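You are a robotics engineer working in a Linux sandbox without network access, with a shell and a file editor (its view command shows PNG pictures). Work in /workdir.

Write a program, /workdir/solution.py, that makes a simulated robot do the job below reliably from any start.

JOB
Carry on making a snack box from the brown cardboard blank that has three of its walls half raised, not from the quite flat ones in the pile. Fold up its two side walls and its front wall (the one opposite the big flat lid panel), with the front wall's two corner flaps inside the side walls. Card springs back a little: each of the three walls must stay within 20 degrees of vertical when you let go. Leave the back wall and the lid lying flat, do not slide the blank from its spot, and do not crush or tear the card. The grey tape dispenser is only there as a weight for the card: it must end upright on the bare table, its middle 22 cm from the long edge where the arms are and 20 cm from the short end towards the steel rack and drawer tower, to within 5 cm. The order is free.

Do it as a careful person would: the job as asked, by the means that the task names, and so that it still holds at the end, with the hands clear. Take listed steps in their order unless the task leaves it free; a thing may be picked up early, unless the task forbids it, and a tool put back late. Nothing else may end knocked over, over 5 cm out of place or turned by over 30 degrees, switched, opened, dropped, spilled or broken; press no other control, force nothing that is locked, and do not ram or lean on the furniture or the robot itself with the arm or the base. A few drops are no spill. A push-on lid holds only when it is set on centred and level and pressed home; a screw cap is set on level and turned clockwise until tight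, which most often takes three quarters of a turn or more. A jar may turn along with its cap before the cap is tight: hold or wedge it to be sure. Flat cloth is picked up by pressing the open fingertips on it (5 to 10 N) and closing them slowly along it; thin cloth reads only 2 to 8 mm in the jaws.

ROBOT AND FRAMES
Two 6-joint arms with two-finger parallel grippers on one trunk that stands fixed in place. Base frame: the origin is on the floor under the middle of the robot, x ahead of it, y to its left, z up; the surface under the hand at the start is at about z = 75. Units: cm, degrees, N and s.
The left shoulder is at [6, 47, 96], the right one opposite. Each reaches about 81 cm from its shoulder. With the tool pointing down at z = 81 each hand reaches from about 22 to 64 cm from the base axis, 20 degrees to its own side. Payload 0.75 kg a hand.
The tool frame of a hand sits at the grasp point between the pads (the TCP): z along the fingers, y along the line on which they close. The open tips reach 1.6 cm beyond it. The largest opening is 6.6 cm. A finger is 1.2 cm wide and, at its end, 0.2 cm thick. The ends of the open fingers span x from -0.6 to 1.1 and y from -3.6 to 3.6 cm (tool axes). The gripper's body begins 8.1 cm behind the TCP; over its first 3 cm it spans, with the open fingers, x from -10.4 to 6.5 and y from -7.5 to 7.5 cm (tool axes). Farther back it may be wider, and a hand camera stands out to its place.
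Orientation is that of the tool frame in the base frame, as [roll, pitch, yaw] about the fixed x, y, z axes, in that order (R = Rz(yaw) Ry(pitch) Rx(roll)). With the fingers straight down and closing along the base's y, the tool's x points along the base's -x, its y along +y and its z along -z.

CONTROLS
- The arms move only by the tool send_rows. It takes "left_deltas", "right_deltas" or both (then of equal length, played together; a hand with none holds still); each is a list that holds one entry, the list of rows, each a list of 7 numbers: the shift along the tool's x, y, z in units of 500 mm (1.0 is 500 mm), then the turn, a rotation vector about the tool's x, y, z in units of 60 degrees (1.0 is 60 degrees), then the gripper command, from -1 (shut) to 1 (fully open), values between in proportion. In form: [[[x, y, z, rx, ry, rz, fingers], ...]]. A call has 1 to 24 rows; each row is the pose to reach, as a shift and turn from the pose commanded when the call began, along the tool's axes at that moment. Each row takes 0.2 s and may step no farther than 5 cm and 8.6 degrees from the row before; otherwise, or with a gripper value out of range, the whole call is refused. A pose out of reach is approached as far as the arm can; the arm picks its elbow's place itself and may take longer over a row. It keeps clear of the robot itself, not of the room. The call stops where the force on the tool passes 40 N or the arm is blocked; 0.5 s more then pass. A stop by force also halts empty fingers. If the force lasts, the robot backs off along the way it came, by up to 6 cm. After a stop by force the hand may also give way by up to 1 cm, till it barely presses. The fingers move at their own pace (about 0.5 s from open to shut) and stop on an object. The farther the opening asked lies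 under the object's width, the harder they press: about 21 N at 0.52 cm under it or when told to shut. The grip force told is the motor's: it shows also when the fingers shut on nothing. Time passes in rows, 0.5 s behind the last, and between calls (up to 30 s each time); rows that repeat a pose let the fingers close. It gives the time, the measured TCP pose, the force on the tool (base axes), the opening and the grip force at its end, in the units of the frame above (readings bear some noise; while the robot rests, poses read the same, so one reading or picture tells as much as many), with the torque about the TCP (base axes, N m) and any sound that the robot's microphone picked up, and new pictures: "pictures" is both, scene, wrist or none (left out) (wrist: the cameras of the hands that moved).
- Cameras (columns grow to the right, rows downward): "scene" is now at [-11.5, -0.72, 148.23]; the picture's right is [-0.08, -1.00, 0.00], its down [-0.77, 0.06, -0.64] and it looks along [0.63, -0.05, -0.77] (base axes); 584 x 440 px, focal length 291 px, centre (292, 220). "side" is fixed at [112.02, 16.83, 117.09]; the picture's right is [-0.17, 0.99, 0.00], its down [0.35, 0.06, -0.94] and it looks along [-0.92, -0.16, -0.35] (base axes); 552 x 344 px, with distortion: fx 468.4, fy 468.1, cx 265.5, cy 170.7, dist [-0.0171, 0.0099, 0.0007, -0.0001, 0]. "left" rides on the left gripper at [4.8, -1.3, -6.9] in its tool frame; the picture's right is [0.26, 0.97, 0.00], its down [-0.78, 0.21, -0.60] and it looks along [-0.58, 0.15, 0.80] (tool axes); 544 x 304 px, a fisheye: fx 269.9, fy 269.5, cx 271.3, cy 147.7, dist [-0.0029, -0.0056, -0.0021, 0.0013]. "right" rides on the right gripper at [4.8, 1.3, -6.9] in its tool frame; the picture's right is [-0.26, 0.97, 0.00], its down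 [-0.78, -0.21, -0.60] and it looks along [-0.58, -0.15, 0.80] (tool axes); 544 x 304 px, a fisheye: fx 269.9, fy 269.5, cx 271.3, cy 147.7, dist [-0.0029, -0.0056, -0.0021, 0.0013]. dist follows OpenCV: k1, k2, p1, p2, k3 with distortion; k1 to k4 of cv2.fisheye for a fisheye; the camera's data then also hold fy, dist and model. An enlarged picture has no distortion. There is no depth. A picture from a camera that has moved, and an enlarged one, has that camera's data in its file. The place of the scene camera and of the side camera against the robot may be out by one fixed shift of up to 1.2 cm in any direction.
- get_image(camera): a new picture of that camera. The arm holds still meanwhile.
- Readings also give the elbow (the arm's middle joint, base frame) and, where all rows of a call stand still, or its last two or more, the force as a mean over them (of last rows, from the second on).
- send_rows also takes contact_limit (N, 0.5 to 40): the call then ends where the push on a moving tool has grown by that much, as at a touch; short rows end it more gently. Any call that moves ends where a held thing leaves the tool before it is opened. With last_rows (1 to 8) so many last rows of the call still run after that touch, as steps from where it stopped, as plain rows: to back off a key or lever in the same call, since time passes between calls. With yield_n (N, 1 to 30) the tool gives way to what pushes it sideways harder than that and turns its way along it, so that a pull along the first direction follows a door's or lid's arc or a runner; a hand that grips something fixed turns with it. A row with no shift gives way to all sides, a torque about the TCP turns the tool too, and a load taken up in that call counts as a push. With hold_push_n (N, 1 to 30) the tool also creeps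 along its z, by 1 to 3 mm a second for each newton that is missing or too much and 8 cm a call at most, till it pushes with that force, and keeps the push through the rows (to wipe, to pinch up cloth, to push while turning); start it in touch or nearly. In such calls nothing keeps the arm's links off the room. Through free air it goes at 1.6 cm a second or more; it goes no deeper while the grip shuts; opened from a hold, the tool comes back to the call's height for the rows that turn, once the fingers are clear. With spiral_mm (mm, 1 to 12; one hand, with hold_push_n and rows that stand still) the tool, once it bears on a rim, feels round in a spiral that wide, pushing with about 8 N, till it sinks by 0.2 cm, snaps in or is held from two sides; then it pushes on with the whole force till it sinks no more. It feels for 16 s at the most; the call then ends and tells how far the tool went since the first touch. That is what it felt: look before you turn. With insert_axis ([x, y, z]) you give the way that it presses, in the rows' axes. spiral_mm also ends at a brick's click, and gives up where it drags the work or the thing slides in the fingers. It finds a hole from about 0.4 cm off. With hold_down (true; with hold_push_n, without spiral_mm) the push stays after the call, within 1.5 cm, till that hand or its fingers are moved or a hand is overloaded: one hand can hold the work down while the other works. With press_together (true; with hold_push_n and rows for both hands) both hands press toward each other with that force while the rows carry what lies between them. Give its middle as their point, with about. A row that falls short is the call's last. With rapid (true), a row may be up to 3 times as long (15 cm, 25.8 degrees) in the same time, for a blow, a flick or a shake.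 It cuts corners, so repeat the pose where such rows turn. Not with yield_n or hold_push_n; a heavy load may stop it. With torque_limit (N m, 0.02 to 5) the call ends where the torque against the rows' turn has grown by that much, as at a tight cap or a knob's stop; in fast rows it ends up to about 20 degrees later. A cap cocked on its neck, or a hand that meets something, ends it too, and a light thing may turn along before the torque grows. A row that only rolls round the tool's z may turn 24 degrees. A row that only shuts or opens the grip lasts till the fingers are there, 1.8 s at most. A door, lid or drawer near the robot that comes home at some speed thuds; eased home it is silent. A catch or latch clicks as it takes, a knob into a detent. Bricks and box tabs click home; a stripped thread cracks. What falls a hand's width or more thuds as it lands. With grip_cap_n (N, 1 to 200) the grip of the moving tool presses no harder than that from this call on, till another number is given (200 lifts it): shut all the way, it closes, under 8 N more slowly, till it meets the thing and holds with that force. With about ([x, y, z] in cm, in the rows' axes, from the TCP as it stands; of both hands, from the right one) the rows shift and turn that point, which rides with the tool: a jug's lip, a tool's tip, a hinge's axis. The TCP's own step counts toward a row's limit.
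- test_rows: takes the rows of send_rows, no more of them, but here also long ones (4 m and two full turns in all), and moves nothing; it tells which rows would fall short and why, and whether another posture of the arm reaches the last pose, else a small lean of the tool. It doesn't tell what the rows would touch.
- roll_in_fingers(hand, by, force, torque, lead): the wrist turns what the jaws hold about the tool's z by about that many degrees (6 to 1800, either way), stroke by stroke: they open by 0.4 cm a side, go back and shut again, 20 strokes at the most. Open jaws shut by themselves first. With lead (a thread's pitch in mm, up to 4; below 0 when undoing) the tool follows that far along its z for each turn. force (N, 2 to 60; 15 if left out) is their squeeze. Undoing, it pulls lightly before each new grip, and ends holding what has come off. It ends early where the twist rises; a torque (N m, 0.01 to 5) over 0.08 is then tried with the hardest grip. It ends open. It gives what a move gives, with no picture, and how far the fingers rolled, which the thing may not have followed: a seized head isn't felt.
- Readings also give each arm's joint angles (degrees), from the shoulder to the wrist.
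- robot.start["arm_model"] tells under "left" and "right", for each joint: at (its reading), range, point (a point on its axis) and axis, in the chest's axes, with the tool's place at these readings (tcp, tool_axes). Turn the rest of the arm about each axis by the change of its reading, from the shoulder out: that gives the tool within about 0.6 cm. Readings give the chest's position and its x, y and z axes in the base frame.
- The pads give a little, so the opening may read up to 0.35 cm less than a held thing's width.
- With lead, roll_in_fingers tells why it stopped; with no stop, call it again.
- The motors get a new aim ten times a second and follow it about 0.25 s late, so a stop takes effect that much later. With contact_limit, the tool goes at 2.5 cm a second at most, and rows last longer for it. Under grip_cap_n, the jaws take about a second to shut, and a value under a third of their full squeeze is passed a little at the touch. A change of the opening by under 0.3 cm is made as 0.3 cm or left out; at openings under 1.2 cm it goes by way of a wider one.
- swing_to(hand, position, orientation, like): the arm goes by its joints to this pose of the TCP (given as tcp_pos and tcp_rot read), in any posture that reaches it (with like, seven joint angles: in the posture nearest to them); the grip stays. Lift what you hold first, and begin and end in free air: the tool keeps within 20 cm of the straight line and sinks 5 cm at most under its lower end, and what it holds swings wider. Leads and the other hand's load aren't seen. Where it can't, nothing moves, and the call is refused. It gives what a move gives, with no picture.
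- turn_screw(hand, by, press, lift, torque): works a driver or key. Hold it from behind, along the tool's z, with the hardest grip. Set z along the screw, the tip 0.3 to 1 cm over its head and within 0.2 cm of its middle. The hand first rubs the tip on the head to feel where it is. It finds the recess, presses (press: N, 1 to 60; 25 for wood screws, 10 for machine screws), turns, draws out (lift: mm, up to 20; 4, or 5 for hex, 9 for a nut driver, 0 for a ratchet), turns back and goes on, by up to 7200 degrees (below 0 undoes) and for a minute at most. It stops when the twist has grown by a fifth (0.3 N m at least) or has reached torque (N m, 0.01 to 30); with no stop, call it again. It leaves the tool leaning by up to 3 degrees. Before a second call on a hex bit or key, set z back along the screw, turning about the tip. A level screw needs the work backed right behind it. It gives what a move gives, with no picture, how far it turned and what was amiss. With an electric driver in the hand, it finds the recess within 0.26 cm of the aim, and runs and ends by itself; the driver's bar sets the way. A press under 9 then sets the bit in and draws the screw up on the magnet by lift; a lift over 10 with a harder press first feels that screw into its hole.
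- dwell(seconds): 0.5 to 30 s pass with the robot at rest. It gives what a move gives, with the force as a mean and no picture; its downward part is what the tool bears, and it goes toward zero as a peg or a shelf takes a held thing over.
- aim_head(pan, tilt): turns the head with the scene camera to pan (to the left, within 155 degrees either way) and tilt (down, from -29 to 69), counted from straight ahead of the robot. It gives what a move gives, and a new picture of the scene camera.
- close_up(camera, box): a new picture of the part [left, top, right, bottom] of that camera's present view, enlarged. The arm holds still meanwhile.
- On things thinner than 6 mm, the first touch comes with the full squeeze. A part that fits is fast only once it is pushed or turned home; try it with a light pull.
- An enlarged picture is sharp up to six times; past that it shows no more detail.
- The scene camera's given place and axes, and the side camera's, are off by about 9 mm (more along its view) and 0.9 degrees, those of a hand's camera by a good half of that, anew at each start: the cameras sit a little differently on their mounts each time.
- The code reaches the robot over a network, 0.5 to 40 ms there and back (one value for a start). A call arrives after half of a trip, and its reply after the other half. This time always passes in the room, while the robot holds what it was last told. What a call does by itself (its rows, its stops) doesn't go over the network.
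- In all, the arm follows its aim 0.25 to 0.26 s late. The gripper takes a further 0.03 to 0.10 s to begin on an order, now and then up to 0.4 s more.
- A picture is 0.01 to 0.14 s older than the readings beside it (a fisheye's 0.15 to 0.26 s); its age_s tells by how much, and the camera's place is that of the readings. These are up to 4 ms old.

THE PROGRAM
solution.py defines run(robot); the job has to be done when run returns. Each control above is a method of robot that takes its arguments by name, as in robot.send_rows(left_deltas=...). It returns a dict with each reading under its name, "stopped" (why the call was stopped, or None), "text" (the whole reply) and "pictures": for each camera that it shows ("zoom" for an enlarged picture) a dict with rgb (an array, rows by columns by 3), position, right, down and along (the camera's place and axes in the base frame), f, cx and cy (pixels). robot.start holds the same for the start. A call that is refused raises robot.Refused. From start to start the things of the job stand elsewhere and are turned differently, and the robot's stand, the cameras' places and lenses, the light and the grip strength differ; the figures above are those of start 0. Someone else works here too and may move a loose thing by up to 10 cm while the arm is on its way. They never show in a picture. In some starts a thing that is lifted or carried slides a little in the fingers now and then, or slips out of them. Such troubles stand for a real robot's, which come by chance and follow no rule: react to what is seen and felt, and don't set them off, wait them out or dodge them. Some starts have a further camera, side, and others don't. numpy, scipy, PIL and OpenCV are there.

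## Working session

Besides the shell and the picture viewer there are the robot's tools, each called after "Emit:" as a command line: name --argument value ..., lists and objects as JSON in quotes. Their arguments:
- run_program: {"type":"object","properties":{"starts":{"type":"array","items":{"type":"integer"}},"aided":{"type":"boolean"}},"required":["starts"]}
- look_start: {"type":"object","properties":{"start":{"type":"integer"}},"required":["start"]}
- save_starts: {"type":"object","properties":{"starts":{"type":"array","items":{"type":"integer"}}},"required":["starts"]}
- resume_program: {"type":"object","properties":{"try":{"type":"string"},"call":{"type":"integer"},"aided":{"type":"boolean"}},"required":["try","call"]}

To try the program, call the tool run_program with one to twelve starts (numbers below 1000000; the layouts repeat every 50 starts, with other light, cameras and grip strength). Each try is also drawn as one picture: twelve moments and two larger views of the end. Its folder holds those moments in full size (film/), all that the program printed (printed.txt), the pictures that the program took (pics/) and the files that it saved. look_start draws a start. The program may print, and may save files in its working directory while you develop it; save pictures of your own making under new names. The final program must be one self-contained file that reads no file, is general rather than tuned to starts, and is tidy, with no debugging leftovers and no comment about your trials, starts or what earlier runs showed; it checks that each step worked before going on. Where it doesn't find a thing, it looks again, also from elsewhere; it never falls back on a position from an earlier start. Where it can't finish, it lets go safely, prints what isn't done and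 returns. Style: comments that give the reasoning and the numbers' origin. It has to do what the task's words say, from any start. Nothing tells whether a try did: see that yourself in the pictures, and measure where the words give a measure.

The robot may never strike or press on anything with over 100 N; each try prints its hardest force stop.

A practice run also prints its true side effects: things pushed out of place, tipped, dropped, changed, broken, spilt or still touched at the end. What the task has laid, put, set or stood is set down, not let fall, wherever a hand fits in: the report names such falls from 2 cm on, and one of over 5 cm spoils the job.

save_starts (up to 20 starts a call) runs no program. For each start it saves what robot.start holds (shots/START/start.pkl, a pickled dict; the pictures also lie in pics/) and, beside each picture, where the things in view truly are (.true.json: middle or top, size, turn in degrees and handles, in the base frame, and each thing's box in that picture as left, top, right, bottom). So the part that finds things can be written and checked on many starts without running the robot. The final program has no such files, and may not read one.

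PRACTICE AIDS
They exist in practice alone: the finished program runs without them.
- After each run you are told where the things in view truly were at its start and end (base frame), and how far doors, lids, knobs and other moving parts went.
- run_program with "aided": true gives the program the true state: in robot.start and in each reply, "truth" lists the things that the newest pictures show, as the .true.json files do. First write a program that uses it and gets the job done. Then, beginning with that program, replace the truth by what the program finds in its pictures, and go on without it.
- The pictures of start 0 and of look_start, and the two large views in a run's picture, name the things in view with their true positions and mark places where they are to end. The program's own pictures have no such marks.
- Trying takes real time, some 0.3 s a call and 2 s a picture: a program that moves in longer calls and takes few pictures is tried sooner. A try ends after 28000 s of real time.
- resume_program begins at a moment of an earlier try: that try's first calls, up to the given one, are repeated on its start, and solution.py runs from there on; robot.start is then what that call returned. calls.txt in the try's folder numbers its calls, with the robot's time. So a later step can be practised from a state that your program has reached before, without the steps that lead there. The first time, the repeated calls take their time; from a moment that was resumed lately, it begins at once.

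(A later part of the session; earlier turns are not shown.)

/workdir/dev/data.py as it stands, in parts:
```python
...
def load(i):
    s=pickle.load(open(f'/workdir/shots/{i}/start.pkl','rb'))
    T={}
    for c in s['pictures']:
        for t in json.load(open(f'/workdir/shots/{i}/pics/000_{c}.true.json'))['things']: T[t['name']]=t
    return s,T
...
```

```bash
cd /workdir; cat dev/aid.py dev/e5.py dev/cam.py dev/data.py dev/mont.py; ls runs
```

```text
import pickle
np.set_printoptions(suppress=True,precision=2,linewidth=200)
class Rec:
    """wraps the robot, keeps last reply, saves pictures with readings"""
    def __init__(s,r): s._r=r; s.start=r.start; s.Refused=r.Refused; s.last=r.start; s.truth={}; s.note(r.start); s.n=0
    def note(s,rep):
        for t in rep.get('truth') or []: s.truth[t['name']]=t
    def __getattr__(s,n):
        f=getattr(s._r,n)
        def g(**kw):
            rep=f(**kw); s.note(rep)
            if 'left_tcp_pos' in rep: s.last=rep
            return rep
        return g
    def keep(s,name,rep,**extra):
        pickle.dump({'reply':rep,'last':{k:v for k,v in s.last.items() if k not in('pictures','truth')},'truth':dict(s.truth),**extra},open(name+'.pkl','wb')); return rep
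    def img(s,cam,name): return s.keep(name,s.get_image(camera=cam))
    def zoom(s,cam,box,name): return s.keep(name,s.close_up(camera=cam,box=[int(b) for b in box]))
    def state(s):
        T=s.truth
        o=[f"{k}={T[n]['now']}" for k,n in [('F','front wall'),('L','left wall'),('R','right wall'),('fl','front left corner flap'),('fr','front right corner flap')] if n in T]
        o+=[f"{k}={T[n]['centre']},{T[n]['yaw']},{T[n]['tilt']}" for k,n in [('box','half-folded box'),('disp','tape dispenser'),('scale','kitchen scale')] if n in T]
        return ' '.join(o)
def show(a,p,R,tag=''):
    q,Q=a.pose(); print(tag,a.side[0],np.array(p),'err',q-p,turn_of(Q@R.T).round(1),'gap',a.gap,'slack %.1f'%a.slack(p,R))
def proj(c,P):
    d=np.array(P,float)-c['position']
    return np.array([c['cx']+c['f']*(d@c['right'])/(d@c['along']),c['cy']+c['f']*(d@c['down'])/(d@c['along'])])
LOG=[]
TABLE=75.0
UP=np.array([0,0,1.0])
def place(pose,pts): return np.asarray(pts,float)@about_z(pose[2]).T+[pose[0],pose[1],TABLE]
def way(a): return about_z(a)[:,0]
WALLS={'front':(180,6.0,7.0),'right':(-90,8.0,6.6),'left':(90,8.0,6.6)}
def lean_for(arm,point,heading,least,most,want=6):
    for lean in np.arange(least,most+1,5):
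        R=leaning(heading,lean)
        if arm.slack(point-TIP*R[:,2],R)>=want: break
    return R
def run(robot):
    try: job(robot)
    finally: pickle.dump(LOG,open('log.pkl','wb'))
def job(robot):
    r=Rec(robot); A={h:Arm(r,h) for h in('left','right')}; L,Ra=A['left'],A['right']
    def park(a):
        p,R=a.pose()
        if p[2]<90: a.go([p[0],p[1],91] ,R) if a.slack(np.array([p[0],p[1],91]),R)>4 else a.go(p+[0,0,91-p[2]]+0.08*np.r_[(a.shoulder-p)[:2],0],R)
        a.go([30,38 if a is L else -38,100],leaning(0,0),step=3.5)
    def T(n):
        t=r.truth[n]; return np.array([t['centre'][0],t['centre'][1],wrap(t['yaw']+{'half-folded box':180,'kitchen scale':90}.get(n,0))])
    park(L); park(Ra)
    cam=r.keep('scene',r.aim_head(pan=3,tilt=52))['pictures']['scene']
    def zoom(name,pts,m=4):
        uv=np.array([proj(cam,p) for p in pts]); r.zoom('scene',[*(uv.min(0)-m),*(uv.max(0)+m)],name)
    def rect(x0,x1,y0,y1): return [[x,y,z] for x in(x0,x1) for y in(y0,y1) for z in(0,3)]
    zoom('wide0',place([0,0,0],rect(20,85,-35,48)))
    B=T('half-folded box'); B0=B.copy()
    zoom('blank0',place(B,rect(-11,31,-15,15))); zoom('table0',place(B,rect(-28,28,8,50)))
    G=place(B,[-3,26,0])
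    def look(a,p,R,name):
        a.go(p,R); r.img(a.side,name)
    for name,a,head in(('front',Ra,25),('right',Ra,60),('left',L,-65)):
        B=T('half-folded box'); out,dist,h=WALLS[name]; o=way(B[2]+out); hinge=place(B,[0,0,0])+dist*o
        if name=='front': look(a,place(B,[-11,-2,15]),leaning(10,10),'look_front')
        if name=='right': look(a,place(B,[-6,-13,14]),leaning(50,15),'look_right')
        if name=='left':
            p=place(B,[-6,15,14]); look(a,p,lean_for(a,p,-55,15,40,4),'look_left')
        phi=np.radians(88); end=hinge+5.1*(np.cos(phi)*o+np.sin(phi)*UP); R=lean_for(a,end,head,25,50)
        corners=np.array([[x,y,TIP] for x in(-.5,.5) for y in(-.2,.2)])@R.T; c=corners[np.argmin(corners@o)]
        start=hinge+6.5*o+3.6*UP-c; end=end-c
        a.grip=SHUT; a.go(start+5*UP,R); a.go(start,R,within=0.3)
        a.go(end+0.2*(start-end),R,step=0.7); a.move(end,R,step=0.3,learn=False); show(a,end,R,name); print('  pushed',r.state())
        a.go(end+3*o,R,step=1); a.go(end+4*o+6*UP,R); a.grip=OPEN
        park(a); zoom('blank_'+name,place(B,rect(-11,31,-15,15))); print('  free',r.state())
    def pick(a,name,flip):
        D=T('tape dispenser'); head=wrap(D[2]+180*flip); tip=place(D,[1.8 if flip else 1.4,0,5.9 if flip else 5.7]); R=lean_for(a,tip+8*UP,head,20,45,5); p=tip-TIP*R[:,2]
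        look(a,p-7*way(head)+9*UP,R,name+'_far')
        D=T('tape dispenser'); tip2=place(D,[1.8 if flip else 1.4,0,5.9 if flip else 5.7]); print('  moved',tip2-tip); p=p+tip2-tip
        a.go(p+3*UP,R,within=0.2); r.img(a.side,name+'_near'); a.move(p,R,step=0.5,learn=False); show(a,p,R,name)
        a.set_grip(SHUT); print('  gap',a.gap,r.state()[40:])
        a.move(p+0.5*UP,R,step=0.3,learn=False,load=1); show(a,p+.5*UP,R,'load'); print('  ',r.state()[40:])
        a.go(p+2*UP,R,step=0.5); show(a,p+2*UP,R,'up'); print('  ',r.state()[40:]); r.img(a.side,name+'_held')
        return D,p,R
    def held(H,pose,z):
        D,p,R=H; Q=about_z(pose[2]-D[2]); return place(pose,[0,0,z])+Q@(p-place(D,[0,0,0])),Q@R
    def put(a,H,pose,name):
        a.go(*held(H,pose,1.5),step=1,within=0.3); r.img(a.side,name+'_over'); print('  over',a.gap,r.state()[40:])
        p,R=held(H,pose,-0.2); a.move(p,R,step=0.3,learn=False); show(a,p,R,'down')
        a.move(p,R,step=0.3,learn=False,load=0); show(a,p,R,'unload'); a.set_grip(OPEN); a.go(p+5*UP,R,step=1); r.img(a.side,name+'_after'); print('  put',pose,r.state()[40:])
    H=pick(Ra,'pick1',0); D=H[0]
    Ra.go(*held(H,D+[-1,-1,0],9.5),step=1); print('  top',Ra.gap,r.state()[40:])
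    M=np.array([B0[0]-16,np.clip(B0[1],-6,6),90.])
    Ra.go(*held(H,M,9.5),step=1.5); put(Ra,H,M,'put1'); park(Ra)
    zoom('wide1',place([0,0,0],rect(20,85,-35,48))); zoom('disp1',place(M,rect(-10,10,-8,8)),6); zoom('table1',place(B,rect(-28,28,8,50)))
    def plan():
        S=T('kitchen scale'); best=None
        for out,half in((180,11),(-90,8.5)):
            n=way(S[2]+out); need=half+2.9+0.8-n@(G-place(S,[0,0,0]))
            if best is None or need<best[0]: best=need,n,S[2]+out
        return S,*best
    S0,need,n,out=plan(); print('need',need,out)
    if need>3:
        face=G+(need-3.7)*n+0.9*UP; head=0 if abs(wrap(out-180))<45 else 0
        R=lean_for(L,face,head,15,45)
        look(L,face+2*n-6*way(head)+11*UP,R,'look_scale')
        corners=np.array([[x,y,TIP] for x in(-.5,.5) for y in(-.2,.2)])@R.T; c=corners[np.argmin(corners@n)]
        L.grip=SHUT; L.go(face+2.5*n+4*UP-c,R); L.go(face+2.5*n-c,R,within=0.2,step=1)
        e=face-need/2*n-c; L.move(e,R,step=0.3,learn=False); show(L,e,R,'scale'); L.go(e+2*n,R,step=1); L.go(e+2*n+8*UP,R); L.grip=OPEN; park(L)
        zoom('table2',place(B,rect(-28,28,8,50)))
        S,need,n,out=plan(); print('need',need,S-S0)
    H=pick(L,'pick2',1); D=H[0]
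    head=wrap(out+90+45,180)-45; yaw=head+180; F=np.r_[(G+max(need,0)*n)[:2],yaw]
    L.go(*held(H,D,3.2),step=1); L.go(*held(H,[D[0],F[1],D[2]],3.2),step=1.5); L.go(*held(H,F+np.r_[1.5*n[:2],0],3.2),step=1.5)
    L.go(*held(H,F+np.r_[1.5*n[:2],0],1.5),step=1)
    put(L,H,F,'put2'); park(L)
    zoom('wide3',place([0,0,0],rect(20,85,-35,48))); zoom('table3',place(B,rect(-28,28,8,50))); zoom('disp3',place(F,rect(-10,10,-8,8)),6); zoom('blank3',place(B,rect(-11,31,-15,15)))
    print('END',r.state(),'e',length(T('tape dispenser')[:2]-G[:2]),'d',length((T('kitchen scale')-S0)[:2]))
import numpy as np, cv2, pickle
from scipy.spatial.transform import Rotation as Rot
from scipy.optimize import least_squares
np.set_printoptions(suppress=True,precision=2,linewidth=200)
class Cam:
    def __init__(s,p):
        s.rgb=p['rgb']; s.pos=np.array(p['position'],float); s.R=Rot.from_matrix(np.array([p['right'],p['down'],p['along']])).as_matrix()
        s.f=np.array([p['f'],p.get('fy',p['f'])]); s.c=np.array([p['cx'],p['cy']]); s.model=p.get('model'); s.dist=p.get('dist')
    def moved(s,x):
        import copy; c=copy.copy(s); c.pos=s.pos+x[:3]; c.R=s.R@Rot.from_rotvec(x[3:6],degrees=True).as_matrix().T; return c
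    def proj(s,P):
        d=(np.asarray(P,float)-s.pos)@s.R.T
        if s.model=='fisheye':
            r=np.hypot(d[...,0],d[...,1])+1e-9; t=np.arctan2(r,d[...,2]); k=s.dist
            xy=d[...,:2]*(t*(1+k[0]*t**2+k[1]*t**4+k[2]*t**6+k[3]*t**8)/r)[...,None]
        else: xy=d[...,:2]/d[...,2:]
        return xy*s.f+s.c-0.5
    def ray(s,uv):
        xy=(np.asarray(uv,float)+0.5-s.c)/s.f
        return np.concatenate([xy,np.ones_like(xy[...,:1])],-1)@s.R
    def plane(s,o,a,b,w,h):
        U,V=np.meshgrid(np.arange(w),np.arange(h)); P=np.array(o)+U[...,None]*np.array(a)+V[...,None]*np.array(b)
        uv=s.proj(P).astype(np.float32); return cv2.remap(s.rgb,uv[...,0],uv[...,1],cv2.INTER_CUBIC)
def pic(path):
    return Cam(list(pickle.load(open(path,'rb'))['reply']['pictures'].values())[0])
def pnp(c,P,uv):
    f=lambda x: np.r_[(c.moved(x).proj(P)-uv).ravel(),x[:3]/1.0,x[3:]/2.0]
    r=least_squares(f,np.zeros(6)); print('pnp',r.x,'res',r.fun[:-6].round(1)); return c.moved(r.x)
def grid(im,x0,y0,sx,sy,step=1,lab=2):
    im=im.copy(); h,w=im.shape[:2]; ov=im.copy()
    for ax,(o,s,n) in enumerate(((x0,sx,w),(y0,sy,h))):
        a,b=sorted((o,o+s*n))
        for v in np.arange(np.ceil(a),b,step):
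            k=int(round((v-o)/s)); p,q=((k,0),(k,h)) if ax==0 else ((0,k),(w,k))
            cv2.line(ov,p,q,(0,0,255),1)
            if v%lab==0: cv2.putText(im,'%g'%v,(p[0]+2,p[1]+10),0,0.4,(0,0,255),1);cv2.putText(ov,'%g'%v,(p[0]+2,p[1]+10),0,0.4,(0,0,255),1)
    return cv2.addWeighted(im,0.75,ov,0.25,0)
import pickle,json,os,numpy as np
def load(i):
    s=pickle.load(open(f'/workdir/shots/{i}/start.pkl','rb'))
    T={}
    for c in s['pictures']:
        for t in json.load(open(f'/workdir/shots/{i}/pics/000_{c}.true.json'))['things']: T[t['name']]=t
    return s,T
ALL=sorted(int(d) for d in os.listdir('/workdir/shots'))
import sys,pickle,numpy as np,cv2
def mont(imgs,cols,scale=1):
    h=max(i.shape[0] for i in imgs); w=max(i.shape[1] for i in imgs)
    rows=(len(imgs)+cols-1)//cols
    M=np.zeros((rows*h,cols*w,3),np.uint8)
    for k,i in enumerate(imgs):
        M[k//cols*h:k//cols*h+i.shape[0],k%cols*w:k%cols*w+i.shape[1]]=i
    if scale!=1: M=cv2.resize(M,None,fx=scale,fy=scale,interpolation=cv2.INTER_CUBIC if scale>1 else cv2.INTER_AREA)
    return M
def save(p,M): cv2.imwrite(p,M[...,::-1])
002_start5
005_start0
006_start0
007_start1
007_start2
007_start3
008_start0
009_start0
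```

View /workdir/start0/pics/000_scene.png

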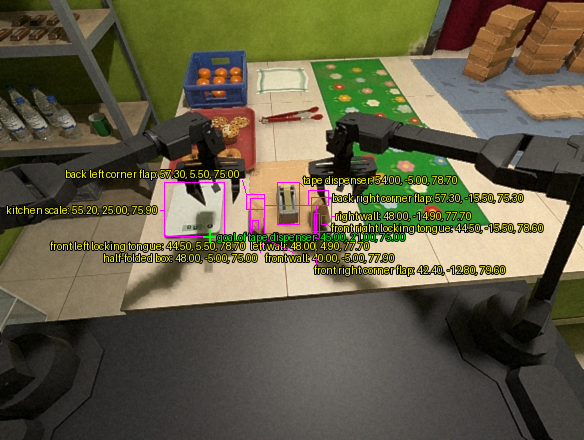

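Emit:
run_program --starts '[0]' --aided true

```text
start 0: the program crashed; ended at 82 s after 52 calls; force stops 3, the hardest at 40 N; side effects: tape dispenser is still touched; picture: runs/010_start0/film.png
truly, at the start (base frame, cm): left wall middle [48.0, 4.9, 77.7], turned to 55.2 degrees (shut 90.0, open 0.0); right wall middle [48.0, -14.9, 77.7], turned to 54.9 degrees (shut 90.0, open 0.0); front wall middle [40.0, -5.0, 77.9], turned to 55.2 degrees (shut 90.0, open 0.0); tape dispenser middle [54.0, -5.0, 78.7], turned 0.0 degrees; packing table's front top [38.0, 7.0, 75.0], turned -90.0 degrees; front right corner flap middle [42.4, -12.8, 79.6], turned to 90.0 degrees (shut 90.0, open 0.0); front right locking tongue middle [44.5, -15.5, 78.6], turned to -0.0 degrees (shut 25.0, open 0.0); front left locking tongue middle [44.5, 5.5, 78.7], turned to -0.0 degrees (shut 25.0, open 0.0); front left corner flap middle [42.4, 2.8, 79.6], turned to 90.0 degrees (shut 90.0, open 0.0); back right locking tongue middle [51.5, -15.5, 78.6], turned to -0.0 degrees (shut 25.0, open 0.0); kitchen scale tare button middle [46.6, 19.5, 76.9], slid to -0.0 (shut 0.0, open 0.2); back left locking tongue middle [51.5, 5.5, 78.7], turned to -0.0 degrees (shut 25.0, open 0.0); half-folded box middle [48.0, -5.0, 75.0], turned 180.0 degrees; back right corner flap middle [57.3, -15.5, 75.3], turned to 4.7 degrees (shut 90.0, open 0.0); kitchen scale middle [55.2, 25.0, 75.9], turned -90.0 degrees; back left corner flap middle [57.3, 5.5, 75.0], turned to 0.0 degrees (shut 90.0, open 0.0)
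truly, at the end (base frame, cm): left wall middle [48.0, 3.7, 78.2], turned to 76.1 degrees (shut 90.0, open 0.0); right wall middle [48.0, -13.8, 78.3], turned to 78.1 degrees (shut 90.0, open 0.0); front wall middle [41.4, -5.1, 78.4], turned to 80.2 degrees (shut 90.0, open 0.0); tape dispenser middle [54.2, -5.7, 79.1], turned -1.0 degrees; packing table's front top [38.0, 7.0, 75.0], turned -90.0 degrees; back wall middle [57.5, -5.1, 75.0], turned to -0.0 degrees (shut 90.0, open 0.0); back right locking tongue middle [51.5, -14.0, 79.4], turned to -0.0 degrees (shut 25.0, open 0.0); half-folded box middle [48.0, -5.1, 75.0], turned -180.0 degrees; back left locking tongue middle [51.5, 4.0, 79.3], turned to -0.0 degrees (shut 25.0, open 0.0); back right corner flap middle [57.3, -15.6, 75.2], turned to 3.5 degrees (shut 90.0, open 0.0); front right corner flap middle [44.3, -12.9, 79.0], turned to 90.0 degrees (shut 90.0, open 0.0); front right locking tongue middle [44.5, -14.0, 79.4], turned to -0.0 degrees (shut 25.0, open 0.0); back left corner flap middle [57.3, 5.4, 75.1], turned to 0.0 degrees (shut 90.0, open 0.0); front left corner flap middle [44.3, 2.7, 79.0], turned to 90.0 degrees (shut 90.0, open 0.0); front left locking tongue middle [44.5, 4.0, 79.3], turned to -0.0 degrees (shut 25.0, open 0.0); lid panel middle [67.1, -5.0, 75.1], turned to 0.1 degrees (shut 90.0, open 0.0)
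truly, parts that move: left wall turns from 90 (shut) to 0 (open) degrees: 55.2 at the start, 55.1 to 85.7 on the way, 76.1 at the end; right wall turns from 90 (shut) to 0 (open) degrees: 54.9 at the start, 54.8 to 87.5 on the way, 78.1 at the end; front wall turns from 90 (shut) to 0 (open) degrees: 55.2 at the start, 55.2 to 88.9 on the way, 80.2 at the end; front right corner flap turns from 90 (shut) to 0 (open) degrees: 90 at the start, 90 to 90 on the way, 90 at the end; front right locking tongue turns from 25 (shut) to 0 (open) degrees: -0 at the start, -0 to -0 on the way, -0 at the end; front left locking tongue turns from 25 (shut) to 0 (open) degrees: -0 at the start, -0 to -0 on the way, -0 at the end; front left corner flap turns from 90 (shut) to 0 (open) degrees: 90 at the start, 90 to 90 on the way, 90 at the end; back right locking tongue turns from 25 (shut) to 0 (open) degrees: -0 at the start, -0 to -0 on the way, -0 at the end
4.26  81.34] err [-0.04  0.05  0.1 ] [-0.1 -0.   0.4] gap 0.0 slack 15.2
  pushed F=81.1 L=55.1 R=87.5 fl=90.0 fr=90.0 box=[48.0, -5.0, 75.0],180.0,0 disp=[54.0, -5.0, 78.7],0.0,0 scale=[55.2, 25.0, 75.9],-90.0,0
  free F=81.0 L=55.1 R=78.7 fl=90.0 fr=90.0 box=[48.0, -5.0, 75.0],180.0,0 disp=[54.0, -5.0, 78.7],0.0,0 scale=[55.2, 25.0, 75.9],-90.0,0
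left l [47.7   4.29 81.34] err [-0.08 -0.04  0.02] [ 0.2  0.1 -0.2] gap 0.0 slack 8.7
  pushed F=80.9 L=85.7 R=78.5 fl=90.0 fr=90.0 box=[48.0, -5.0, 75.0],180.0,0 disp=[54.0, -5.0, 78.7],0.0,0 scale=[55.2, 25.0, 75.9],-90.0,0
  free F=80.9 L=76.8 R=78.5 fl=90.0 fr=90.0 box=[48.0, -5.0, 75.0],180.0,0 disp=[54.0, -5.0, 78.7],0.0,0 scale=[55.2, 25.0, 75.9],-90.0,0
  moved [0. 0. 0.]
pick1 r [54.27 -5.   81.83] err [-0.18 -0.18 -0.17] [-0.5 -0.   0. ] gap 6.58 slack 6.5
  gap 1.88 =[48.0, -5.1, 75.0],-180.0,0 disp=[54.0, -5.2, 78.7],0.0,0 scale=[55.2, 25.0, 75.9],-90.0,0
load r [54.27 -5.   82.33] err [-0.15  0.3  -0.16] [0.1 0.6 0.2] gap 1.88 slack 6.5
   =[48.0, -5.1, 75.0],-180.0,0 disp=[54.1, -5.0, 79.3],0.0,0 scale=[55.2, 25.0, 75.9],-90.0,0
stopped stopped in row 4 (right hand): the force on the tool passed its limit at 40 N (the readings are from after the stop); the commanded pose is now the measured one
stopped stopped in row 6 (right hand): the force on the tool passed its limit at 40 N (the readings are from after the stop); the commanded pose is now the measured one
stopped stopped in row 6 (right hand): the force on the tool passed its limit at 40 N (the readings are from after the stop); the commanded pose is now the measured one
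Traceback (most recent call last):
  File "solution.py", line 241, in run
    try: job(robot)
         ~~~^^^^^^^
  File "solution.py", line 290, in job
    H=pick(Ra,'pick1',0); D=H[0]
  File "solution.py", line 282, in pick
    a.go(p+2*UP,R,step=0.5); show(a,p+2*UP,R,'up'); print('  ',r.state()[40:]); r.img(a.side,name+'_held')
    ~~~~^^^^^^^^^^^^^^^^^^^
  File "solution.py", line 184, in go
    raise Trouble(f"the {self.side} arm was stopped: {stopped}")
<run_path>.Trouble: the right arm was stopped: stopped in row 6 (right hand): the force on the tool passed its limit at 40 N (the readings are from after the stop); the commanded pose is now the measured one
```

```bash
cd /workdir; cat runs/010_start0/printed.txt | cut -c1-220 | head -20; python3 -c "
import pickle,numpy as np
np.set_printoptions(suppress=True,precision=2,linewidth=200)
L=pickle.load(open('runs/010_start0/log.pkl','rb'))
for l in L:
    print(l['side'][0],'t %.0f'%l['t'],'ld',round(l['load'],1),'F',np.array(l['force']),'|%.0f|'%np.linalg.norm(l['force']),'err',l['err'],'sl %.1f'%l['slack'],'dq',l['got']-l['aim'],'way',l['way'].astype(int),'STOP' if l['stopped'] else '')
print(L[-1]['lever'],L[-1]['aim'])
"; tail -12 runs/010_start0/calls.txt | cut -c1-300
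```

```text
front r [40.71 -5.3  81.34] err [-0.08  0.03 -0.03] [ 0.1  0.3 -0.3] gap 0.0 slack 13.7
  pushed F=88.9 L=55.2 R=54.9 fl=90.0 fr=90.0 box=[48.0, -5.0, 75.0],180.0,0 disp=[54.0, -5.0, 78.7],0.0,0 scale=[55.2, 25.0, 75.9],-90.0,0
  free F=81.2 L=55.1 R=54.8 fl=90.0 fr=90.0 box=[48.0, -5.0, 75.0],180.0,0 disp=[54.0, -5.0, 78.7],0.0,0 scale=[55.2, 25.0, 75.9],-90.0,0
right r [ 47.61 -14.26  81.34] err [-0.04  0.05  0.1 ] [-0.1 -0.   0.4] gap 0.0 slack 15.2
  pushed F=81.1 L=55.1 R=87.5 fl=90.0 fr=90.0 box=[48.0, -5.0, 75.0],180.0,0 disp=[54.0, -5.0, 78.7],0.0,0 scale=[55.2, 25.0, 75.9],-90.0,0
  free F=81.0 L=55.1 R=78.7 fl=90.0 fr=90.0 box=[48.0, -5.0, 75.0],180.0,0 disp=[54.0, -5.0, 78.7],0.0,0 scale=[55.2, 25.0, 75.9],-90.0,0
left l [47.7   4.29 81.34] err [-0.08 -0.04  0.02] [ 0.2  0.1 -0.2] gap 0.0 slack 8.7
  pushed F=80.9 L=85.7 R=78.5 fl=90.0 fr=90.0 box=[48.0, -5.0, 75.0],180.0,0 disp=[54.0, -5.0, 78.7],0.0,0 scale=[55.2, 25.0, 75.9],-90.0,0
  free F=80.9 L=76.8 R=78.5 fl=90.0 fr=90.0 box=[48.0, -5.0, 75.0],180.0,0 disp=[54.0, -5.0, 78.7],0.0,0 scale=[55.2, 25.0, 75.9],-90.0,0
  moved [0. 0. 0.]
pick1 r [54.27 -5.   81.83] err [-0.18 -0.18 -0.17] [-0.5 -0.   0. ] gap 6.58 slack 6.5
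  gap 1.88 =[48.0, -5.1, 75.0],-180.0,0 disp=[54.0, -5.2, 78.7],0.0,0 scale=[55.2, 25.0, 75.9],-90.0,0
load r [54.27 -5.   82.33] err [-0.15  0.3  -0.16] [0.1 0.6 0.2] gap 1.88 slack 6.5
   =[48.0, -5.1, 75.0],-180.0,0 disp=[54.1, -5.0, 79.3],0.0,0 scale=[55.2, 25.0, 75.9],-90.0,0
stopped stopped in row 4 (right hand): the force on the tool passed its limit at 40 N (the readings are from after the stop); the commanded pose is now the measured one
stopped stopped in row 6 (right hand): the force on the tool passed its limit at 40 N (the readings are from after the stop); the commanded pose is now the measured one
stopped stopped in row 6 (right hand): the force on the tool passed its limit at 40 N (the readings are from after the stop); the commanded pose is now the measured one
Traceback (most recent call last):
l t 3 ld 0.0 F [13.2 -6.   1. ] |15| err [0.15 0.29 0.24] sl 25.4 dq [-0.92 -0.15 -0.34  0.25  0.29 -0.97] way [-1 -1  1  1  1 -1] 
r t 5 ld 0.0 F [12.   6.   1.7] |14| err [0.14 0.19 0.15] sl 25.2 dq [ 0.11  0.34 -0.59  0.23  0.28 -0.13] way [-1 -1  1  1  1 -1] 
r t 10 ld 0.0 F [-10.  -16.6  -1.4] |19| err [-0.15 -0.2  -0.17] sl 10.8 dq [ 0.01 -0.27  0.79 -0.03 -0.37  0.09] way [ 1  1 -1 -1  1  1] 
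r t 12 ld 0.0 F [1.7 1.7 6.4] |7| err [-0.19 -0.05 -0.13] sl 16.8 dq [ 0.01 -0.09  0.36  0.51 -0.27 -0.69] way [ 1  1  1 -1 -1  1] 
r t 13 ld 0.0 F [ 0.8 -0.5  5.9] |6| err [-0.22 -0.   -0.02] sl 17.3 dq [ 0.09 -0.18  0.33  0.49 -0.26 -0.76] way [ 1  1  1 -1 -1  1] 
r t 16 ld 0.0 F [-7.2 -9.3  3.8] |12| err [ 0.06  0.12 -0.08] sl 14.3 dq [ 0.    0.31 -0.45  0.2   0.2   0.26] way [-1  1 -1  1  1 -1] 
r t 18 ld 0.0 F [-10.1 -13.2   1.9] |17| err [-0.08  0.03 -0.03] sl 13.7 dq [ 0.05  0.03 -0.07  0.28  0.17  0.17] way [-1  1 -1  1  1 -1] 
r t 19 ld 0.0 F [ 9.3 14.8 -5.6] |18| err [-0.1  -0.19 -0.28] sl 15.5 dq [ 0.02  0.06  0.52 -0.42 -0.33  0.41] way [ 1 -1  1 -1 -1  1] 
r t 21 ld 0.0 F [ 2.2  1.1 -8.6] |9| err [0.14 0.02 0.26] sl 14.9 dq [-0.13 -0.1  -0.41  0.24  0.46 -0.14] way [ 1 -1 -1  1  1 -1] 
r t 22 ld 0.0 F [ 3.3  1.8 -8.1] |9| err [ 0.05  0.03 -0.05] sl 14.0 dq [ 0.01  0.11 -0.05 -0.18 -0.09  0.05] way [ 1 -1 -1  1  1 -1] 
r t 25 ld 0.0 F [12.1  5.3  0.2] |13| err [ 0.25 -0.37  0.42] sl 25.2 dq [-0.71 -0.17 -0.67 -0.33  0.53 -0.25] way [-1 -1  1  1  1 -1] 
r t 28 ld 0.0 F [-10.9  -8.3   1. ] |14| err [-0.3   0.36 -0.33] sl 17.7 dq [ 0.54  0.35  0.15  0.15 -0.38  0.2 ] way [ 1  1 -1  1 -1 -1] 
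r t 30 ld 0.0 F [-12.7  -5.9   3.4] |14| err [-0.12  0.08 -0.2 ] sl 17.9 dq [ 0.25  0.3  -0.25 -0.75  0.37  1.2 ] way [-1  1 -1  1 -1 -1] 
r t 31 ld 0.0 F [2.2 2.1 6.7] |7| err [-0.17 -0.12 -0.31] sl 18.7 dq [-0.08  0.22  0.32  0.44 -0.15 -0.41] way [-1  1  1  1 -1 -1] 
r t 32 ld 0.0 F [ -1.5   0.4 -10.5] |11| err [-0.01 -0.21  0.07] sl 18.6 dq [-0.14 -0.21  0.1  -0.68  0.23  0.5 ] way [-1 -1 -1 -1  1  1] 
r t 35 ld 0.0 F [-13.   -8.6   2.9] |16| err [-0.12  0.09  0.15] sl 16.0 dq [ 0.14 -0.23  0.06 -0.03  0.19 -0.27] way [ 1  1 -1 -1  1  1] 
r t 36 ld 0.0 F [-11.6  -9.4   3.3] |15| err [-0.04  0.05  0.1 ] sl 15.2 dq [ 0.07 -0.09 -0.12 -0.19  0.3  -0.1 ] way [ 1  1 -1 -1  1  1] 
r t 38 ld 0.0 F [15.1  9.8 -5.3] |19| err [-0.22 -0.02 -0.21] sl 17.0 dq [-0.02  0.05  0.42  0.82 -0.16 -0.74] way [-1 -1  1  1 -1 -1] 
r t 40 ld 0.0 F [-1.5  0.1 -9.3] |9| err [ 0.18 -0.01  0.28] sl 16.3 dq [-0.18 -0.09 -0.42  0.11  0.4   0.04] way [-1 -1 -1 -1  1  1] 
r t 41 ld 0.0 F [ 0.7  0.8 -9.1] |9| err [ 0.17 -0.06 -0.1 ] sl 15.4 dq [-0.02  0.21 -0.16 -0.44 -0.19  0.38] way [-1 -1 -1 -1  1  1] 
r t 44 ld 0.0 F [11.3  5.6  1. ] |13| err [ 0.23 -0.17  0.55] sl 25.2 dq [-0.17 -0.38 -0.74 -0.48  0.44 -0.08] way [-1 -1  1 -1  1  1] 
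l t 48 ld 0.0 F [-8.6  9.   1.9] |13| err [-0.65 -0.45 -0.28] sl 12.6 dq [ 0.79  0.12  0.35  0.25 -0.23  0.5 ] way [ 1  1 -1  1 -1 -1] 
l t 50 ld 0.0 F [-13.3   8.3   3.1] |16| err [-0.33  0.   -0.27] sl 12.5 dq [ 0.24 -0.01  0.48 -0.11 -0.08  0.67] way [-1  1 -1  1 -1 -1] 
l t 51 ld 0.0 F [ 3.3 -3.6  5.1] |7| err [-0.31  0.05 -0.19] sl 12.9 dq [ 0.14 -0.04  0.39  0.01  0.13  0.05] way [-1  1  1  1 -1 -1] 
l t 52 ld 0.0 F [-10.4   7.9   4.1] |14| err [ 0.22 -0.13  0.07] sl 12.7 dq [-0.08  0.18 -0.39  0.34 -0.12 -0.58] way [-1  1 -1  1 -1 -1] 
l t 54 ld 0.0 F [-15.1  13.9   3.1] |21| err [ 0.04  0.16 -0.1 ] sl 9.5 dq [ 0.02  0.07 -0.08 -0.86  0.26  0.69] way [ 1  1 -1 -1  1  1] 
l t 56 ld 0.0 F [-15.2  14.7   2.8] |21| err [-0.08 -0.04  0.02] sl 8.6 dq [ 0.09  0.01 -0.13 -0.14  0.31  0.02] way [ 1  1 -1 -1  1  1] 
l t 58 ld 0.0 F [ 16.9 -14.3  -6.8] |23| err [-0.22  0.1  -0.54] sl 10.7 dq [-0.12  0.42  0.29  0.91 -0.01 -0.87] way [-1 -1  1  1 -1 -1] 
l t 60 ld 0.0 F [-1.2  0.7 -9.8] |10| err [0.25 0.13 0.02] sl 10.4 dq [-0.18  0.19 -0.45 -0.42  0.32  0.28] way [-1 -1 -1 -1  1  1] 
l t 61 ld 0.0 F [ -0.3   1.4 -10. ] |10| err [0.1  0.14 0.  ] sl 9.5 dq [-0.09  0.01 -0.08 -0.34  0.14  0.6 ] way [-1 -1 -1 -1  1  1] 
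l t 64 ld 0.0 F [11.3 -3.7  0.5] |12| err [0.34 0.24 0.52] sl 25.3 dq [-0.72 -0.67 -0.42 -0.06 -0.27 -0.91] way [-1 -1  1 -1  1  1] 
r t 68 ld 0.0 F [ -8.7 -16.2   0.8] |18| err [-0.48  0.35 -0.52] sl 10.1 dq [ 0.33 -0.05  0.92  0.19 -1.32  0.49] way [ 1  1 -1 -1  1  1] 
r t 70 ld 0.0 F [-12.9 -14.7   3.5] |20| err [-0.29  0.2  -0.23] sl 6.5 dq [ 0.03 -0.18  0.43  1.09 -0.73 -0.74] way [-1  1 -1  1 -1 -1] 
r t 71 ld 0.0 F [ -8.7 -11.3   4.1] |15| err [ 0.05 -0.04  0.03] sl 6.4 dq [ 0.05  0.04  0.08 -0.68  0.07  0.64] way [-1  1 -1 -1  1  1] 
r t 74 ld 0.0 F [-4.3 -4.3  6.9] |9| err [-0.18 -0.18 -0.17] sl 6.6 dq [ 0.11 -0.14  0.66 -0.49  0.1   0.36] way [-1  1  1 -1 -1  1] 
r t 77 ld 1.0 F [  6.6   8.9 -19.6] |23| err [-0.15  0.3  -0.16] sl 6.3 dq [ 0.16  0.41 -0.79  1.16  0.26 -1.  ] way [-1 -1 -1  1  1 -1] 
r t 78 ld 1.0 F [-6.2 -8.4 -2.2] |11| err [-0.48  0.12 -2.03] sl 6.3 dq [ 0.17  1.88 -0.34  1.13 -0.43  0.16] way [-1 -1  1  1  1 -1] STOP
r t 80 ld 1.0 F [-6.  -9.1 -1.9] |11| err [-0.14 -0.21 -1.83] sl 6.3 dq [-0.02  1.94 -0.52  0.12  0.14  0.39] way [-1 -1  1 -1  1 -1] STOP
r t 82 ld 1.0 F [-12.2 -15.7  -1.4] |20| err [-0.11 -0.32 -1.87] sl 6.4 dq [-0.03  1.93 -0.3  -0.37  0.15  0.41] way [-1 -1  1 -1 -1 -1] STOP
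[ 0.   -1.1  -0.63 -0.17 -0.04 -0.  ] [ 50.88  50.36  64.48 -50.31  45.44  81.2 ]
41 64.1 s close_up
42 68.3 s send_rows
43 68.3 s get_image
44 70.0 s send_rows
45 71.2 s send_rows
46 71.2 s get_image
47 73.5 s send_rows
48 75.4 s send_rows
49 77.3 s send_rows
50 78.5 s send_rows
51 80.1 s send_rows
52 81.8 s send_rows
```

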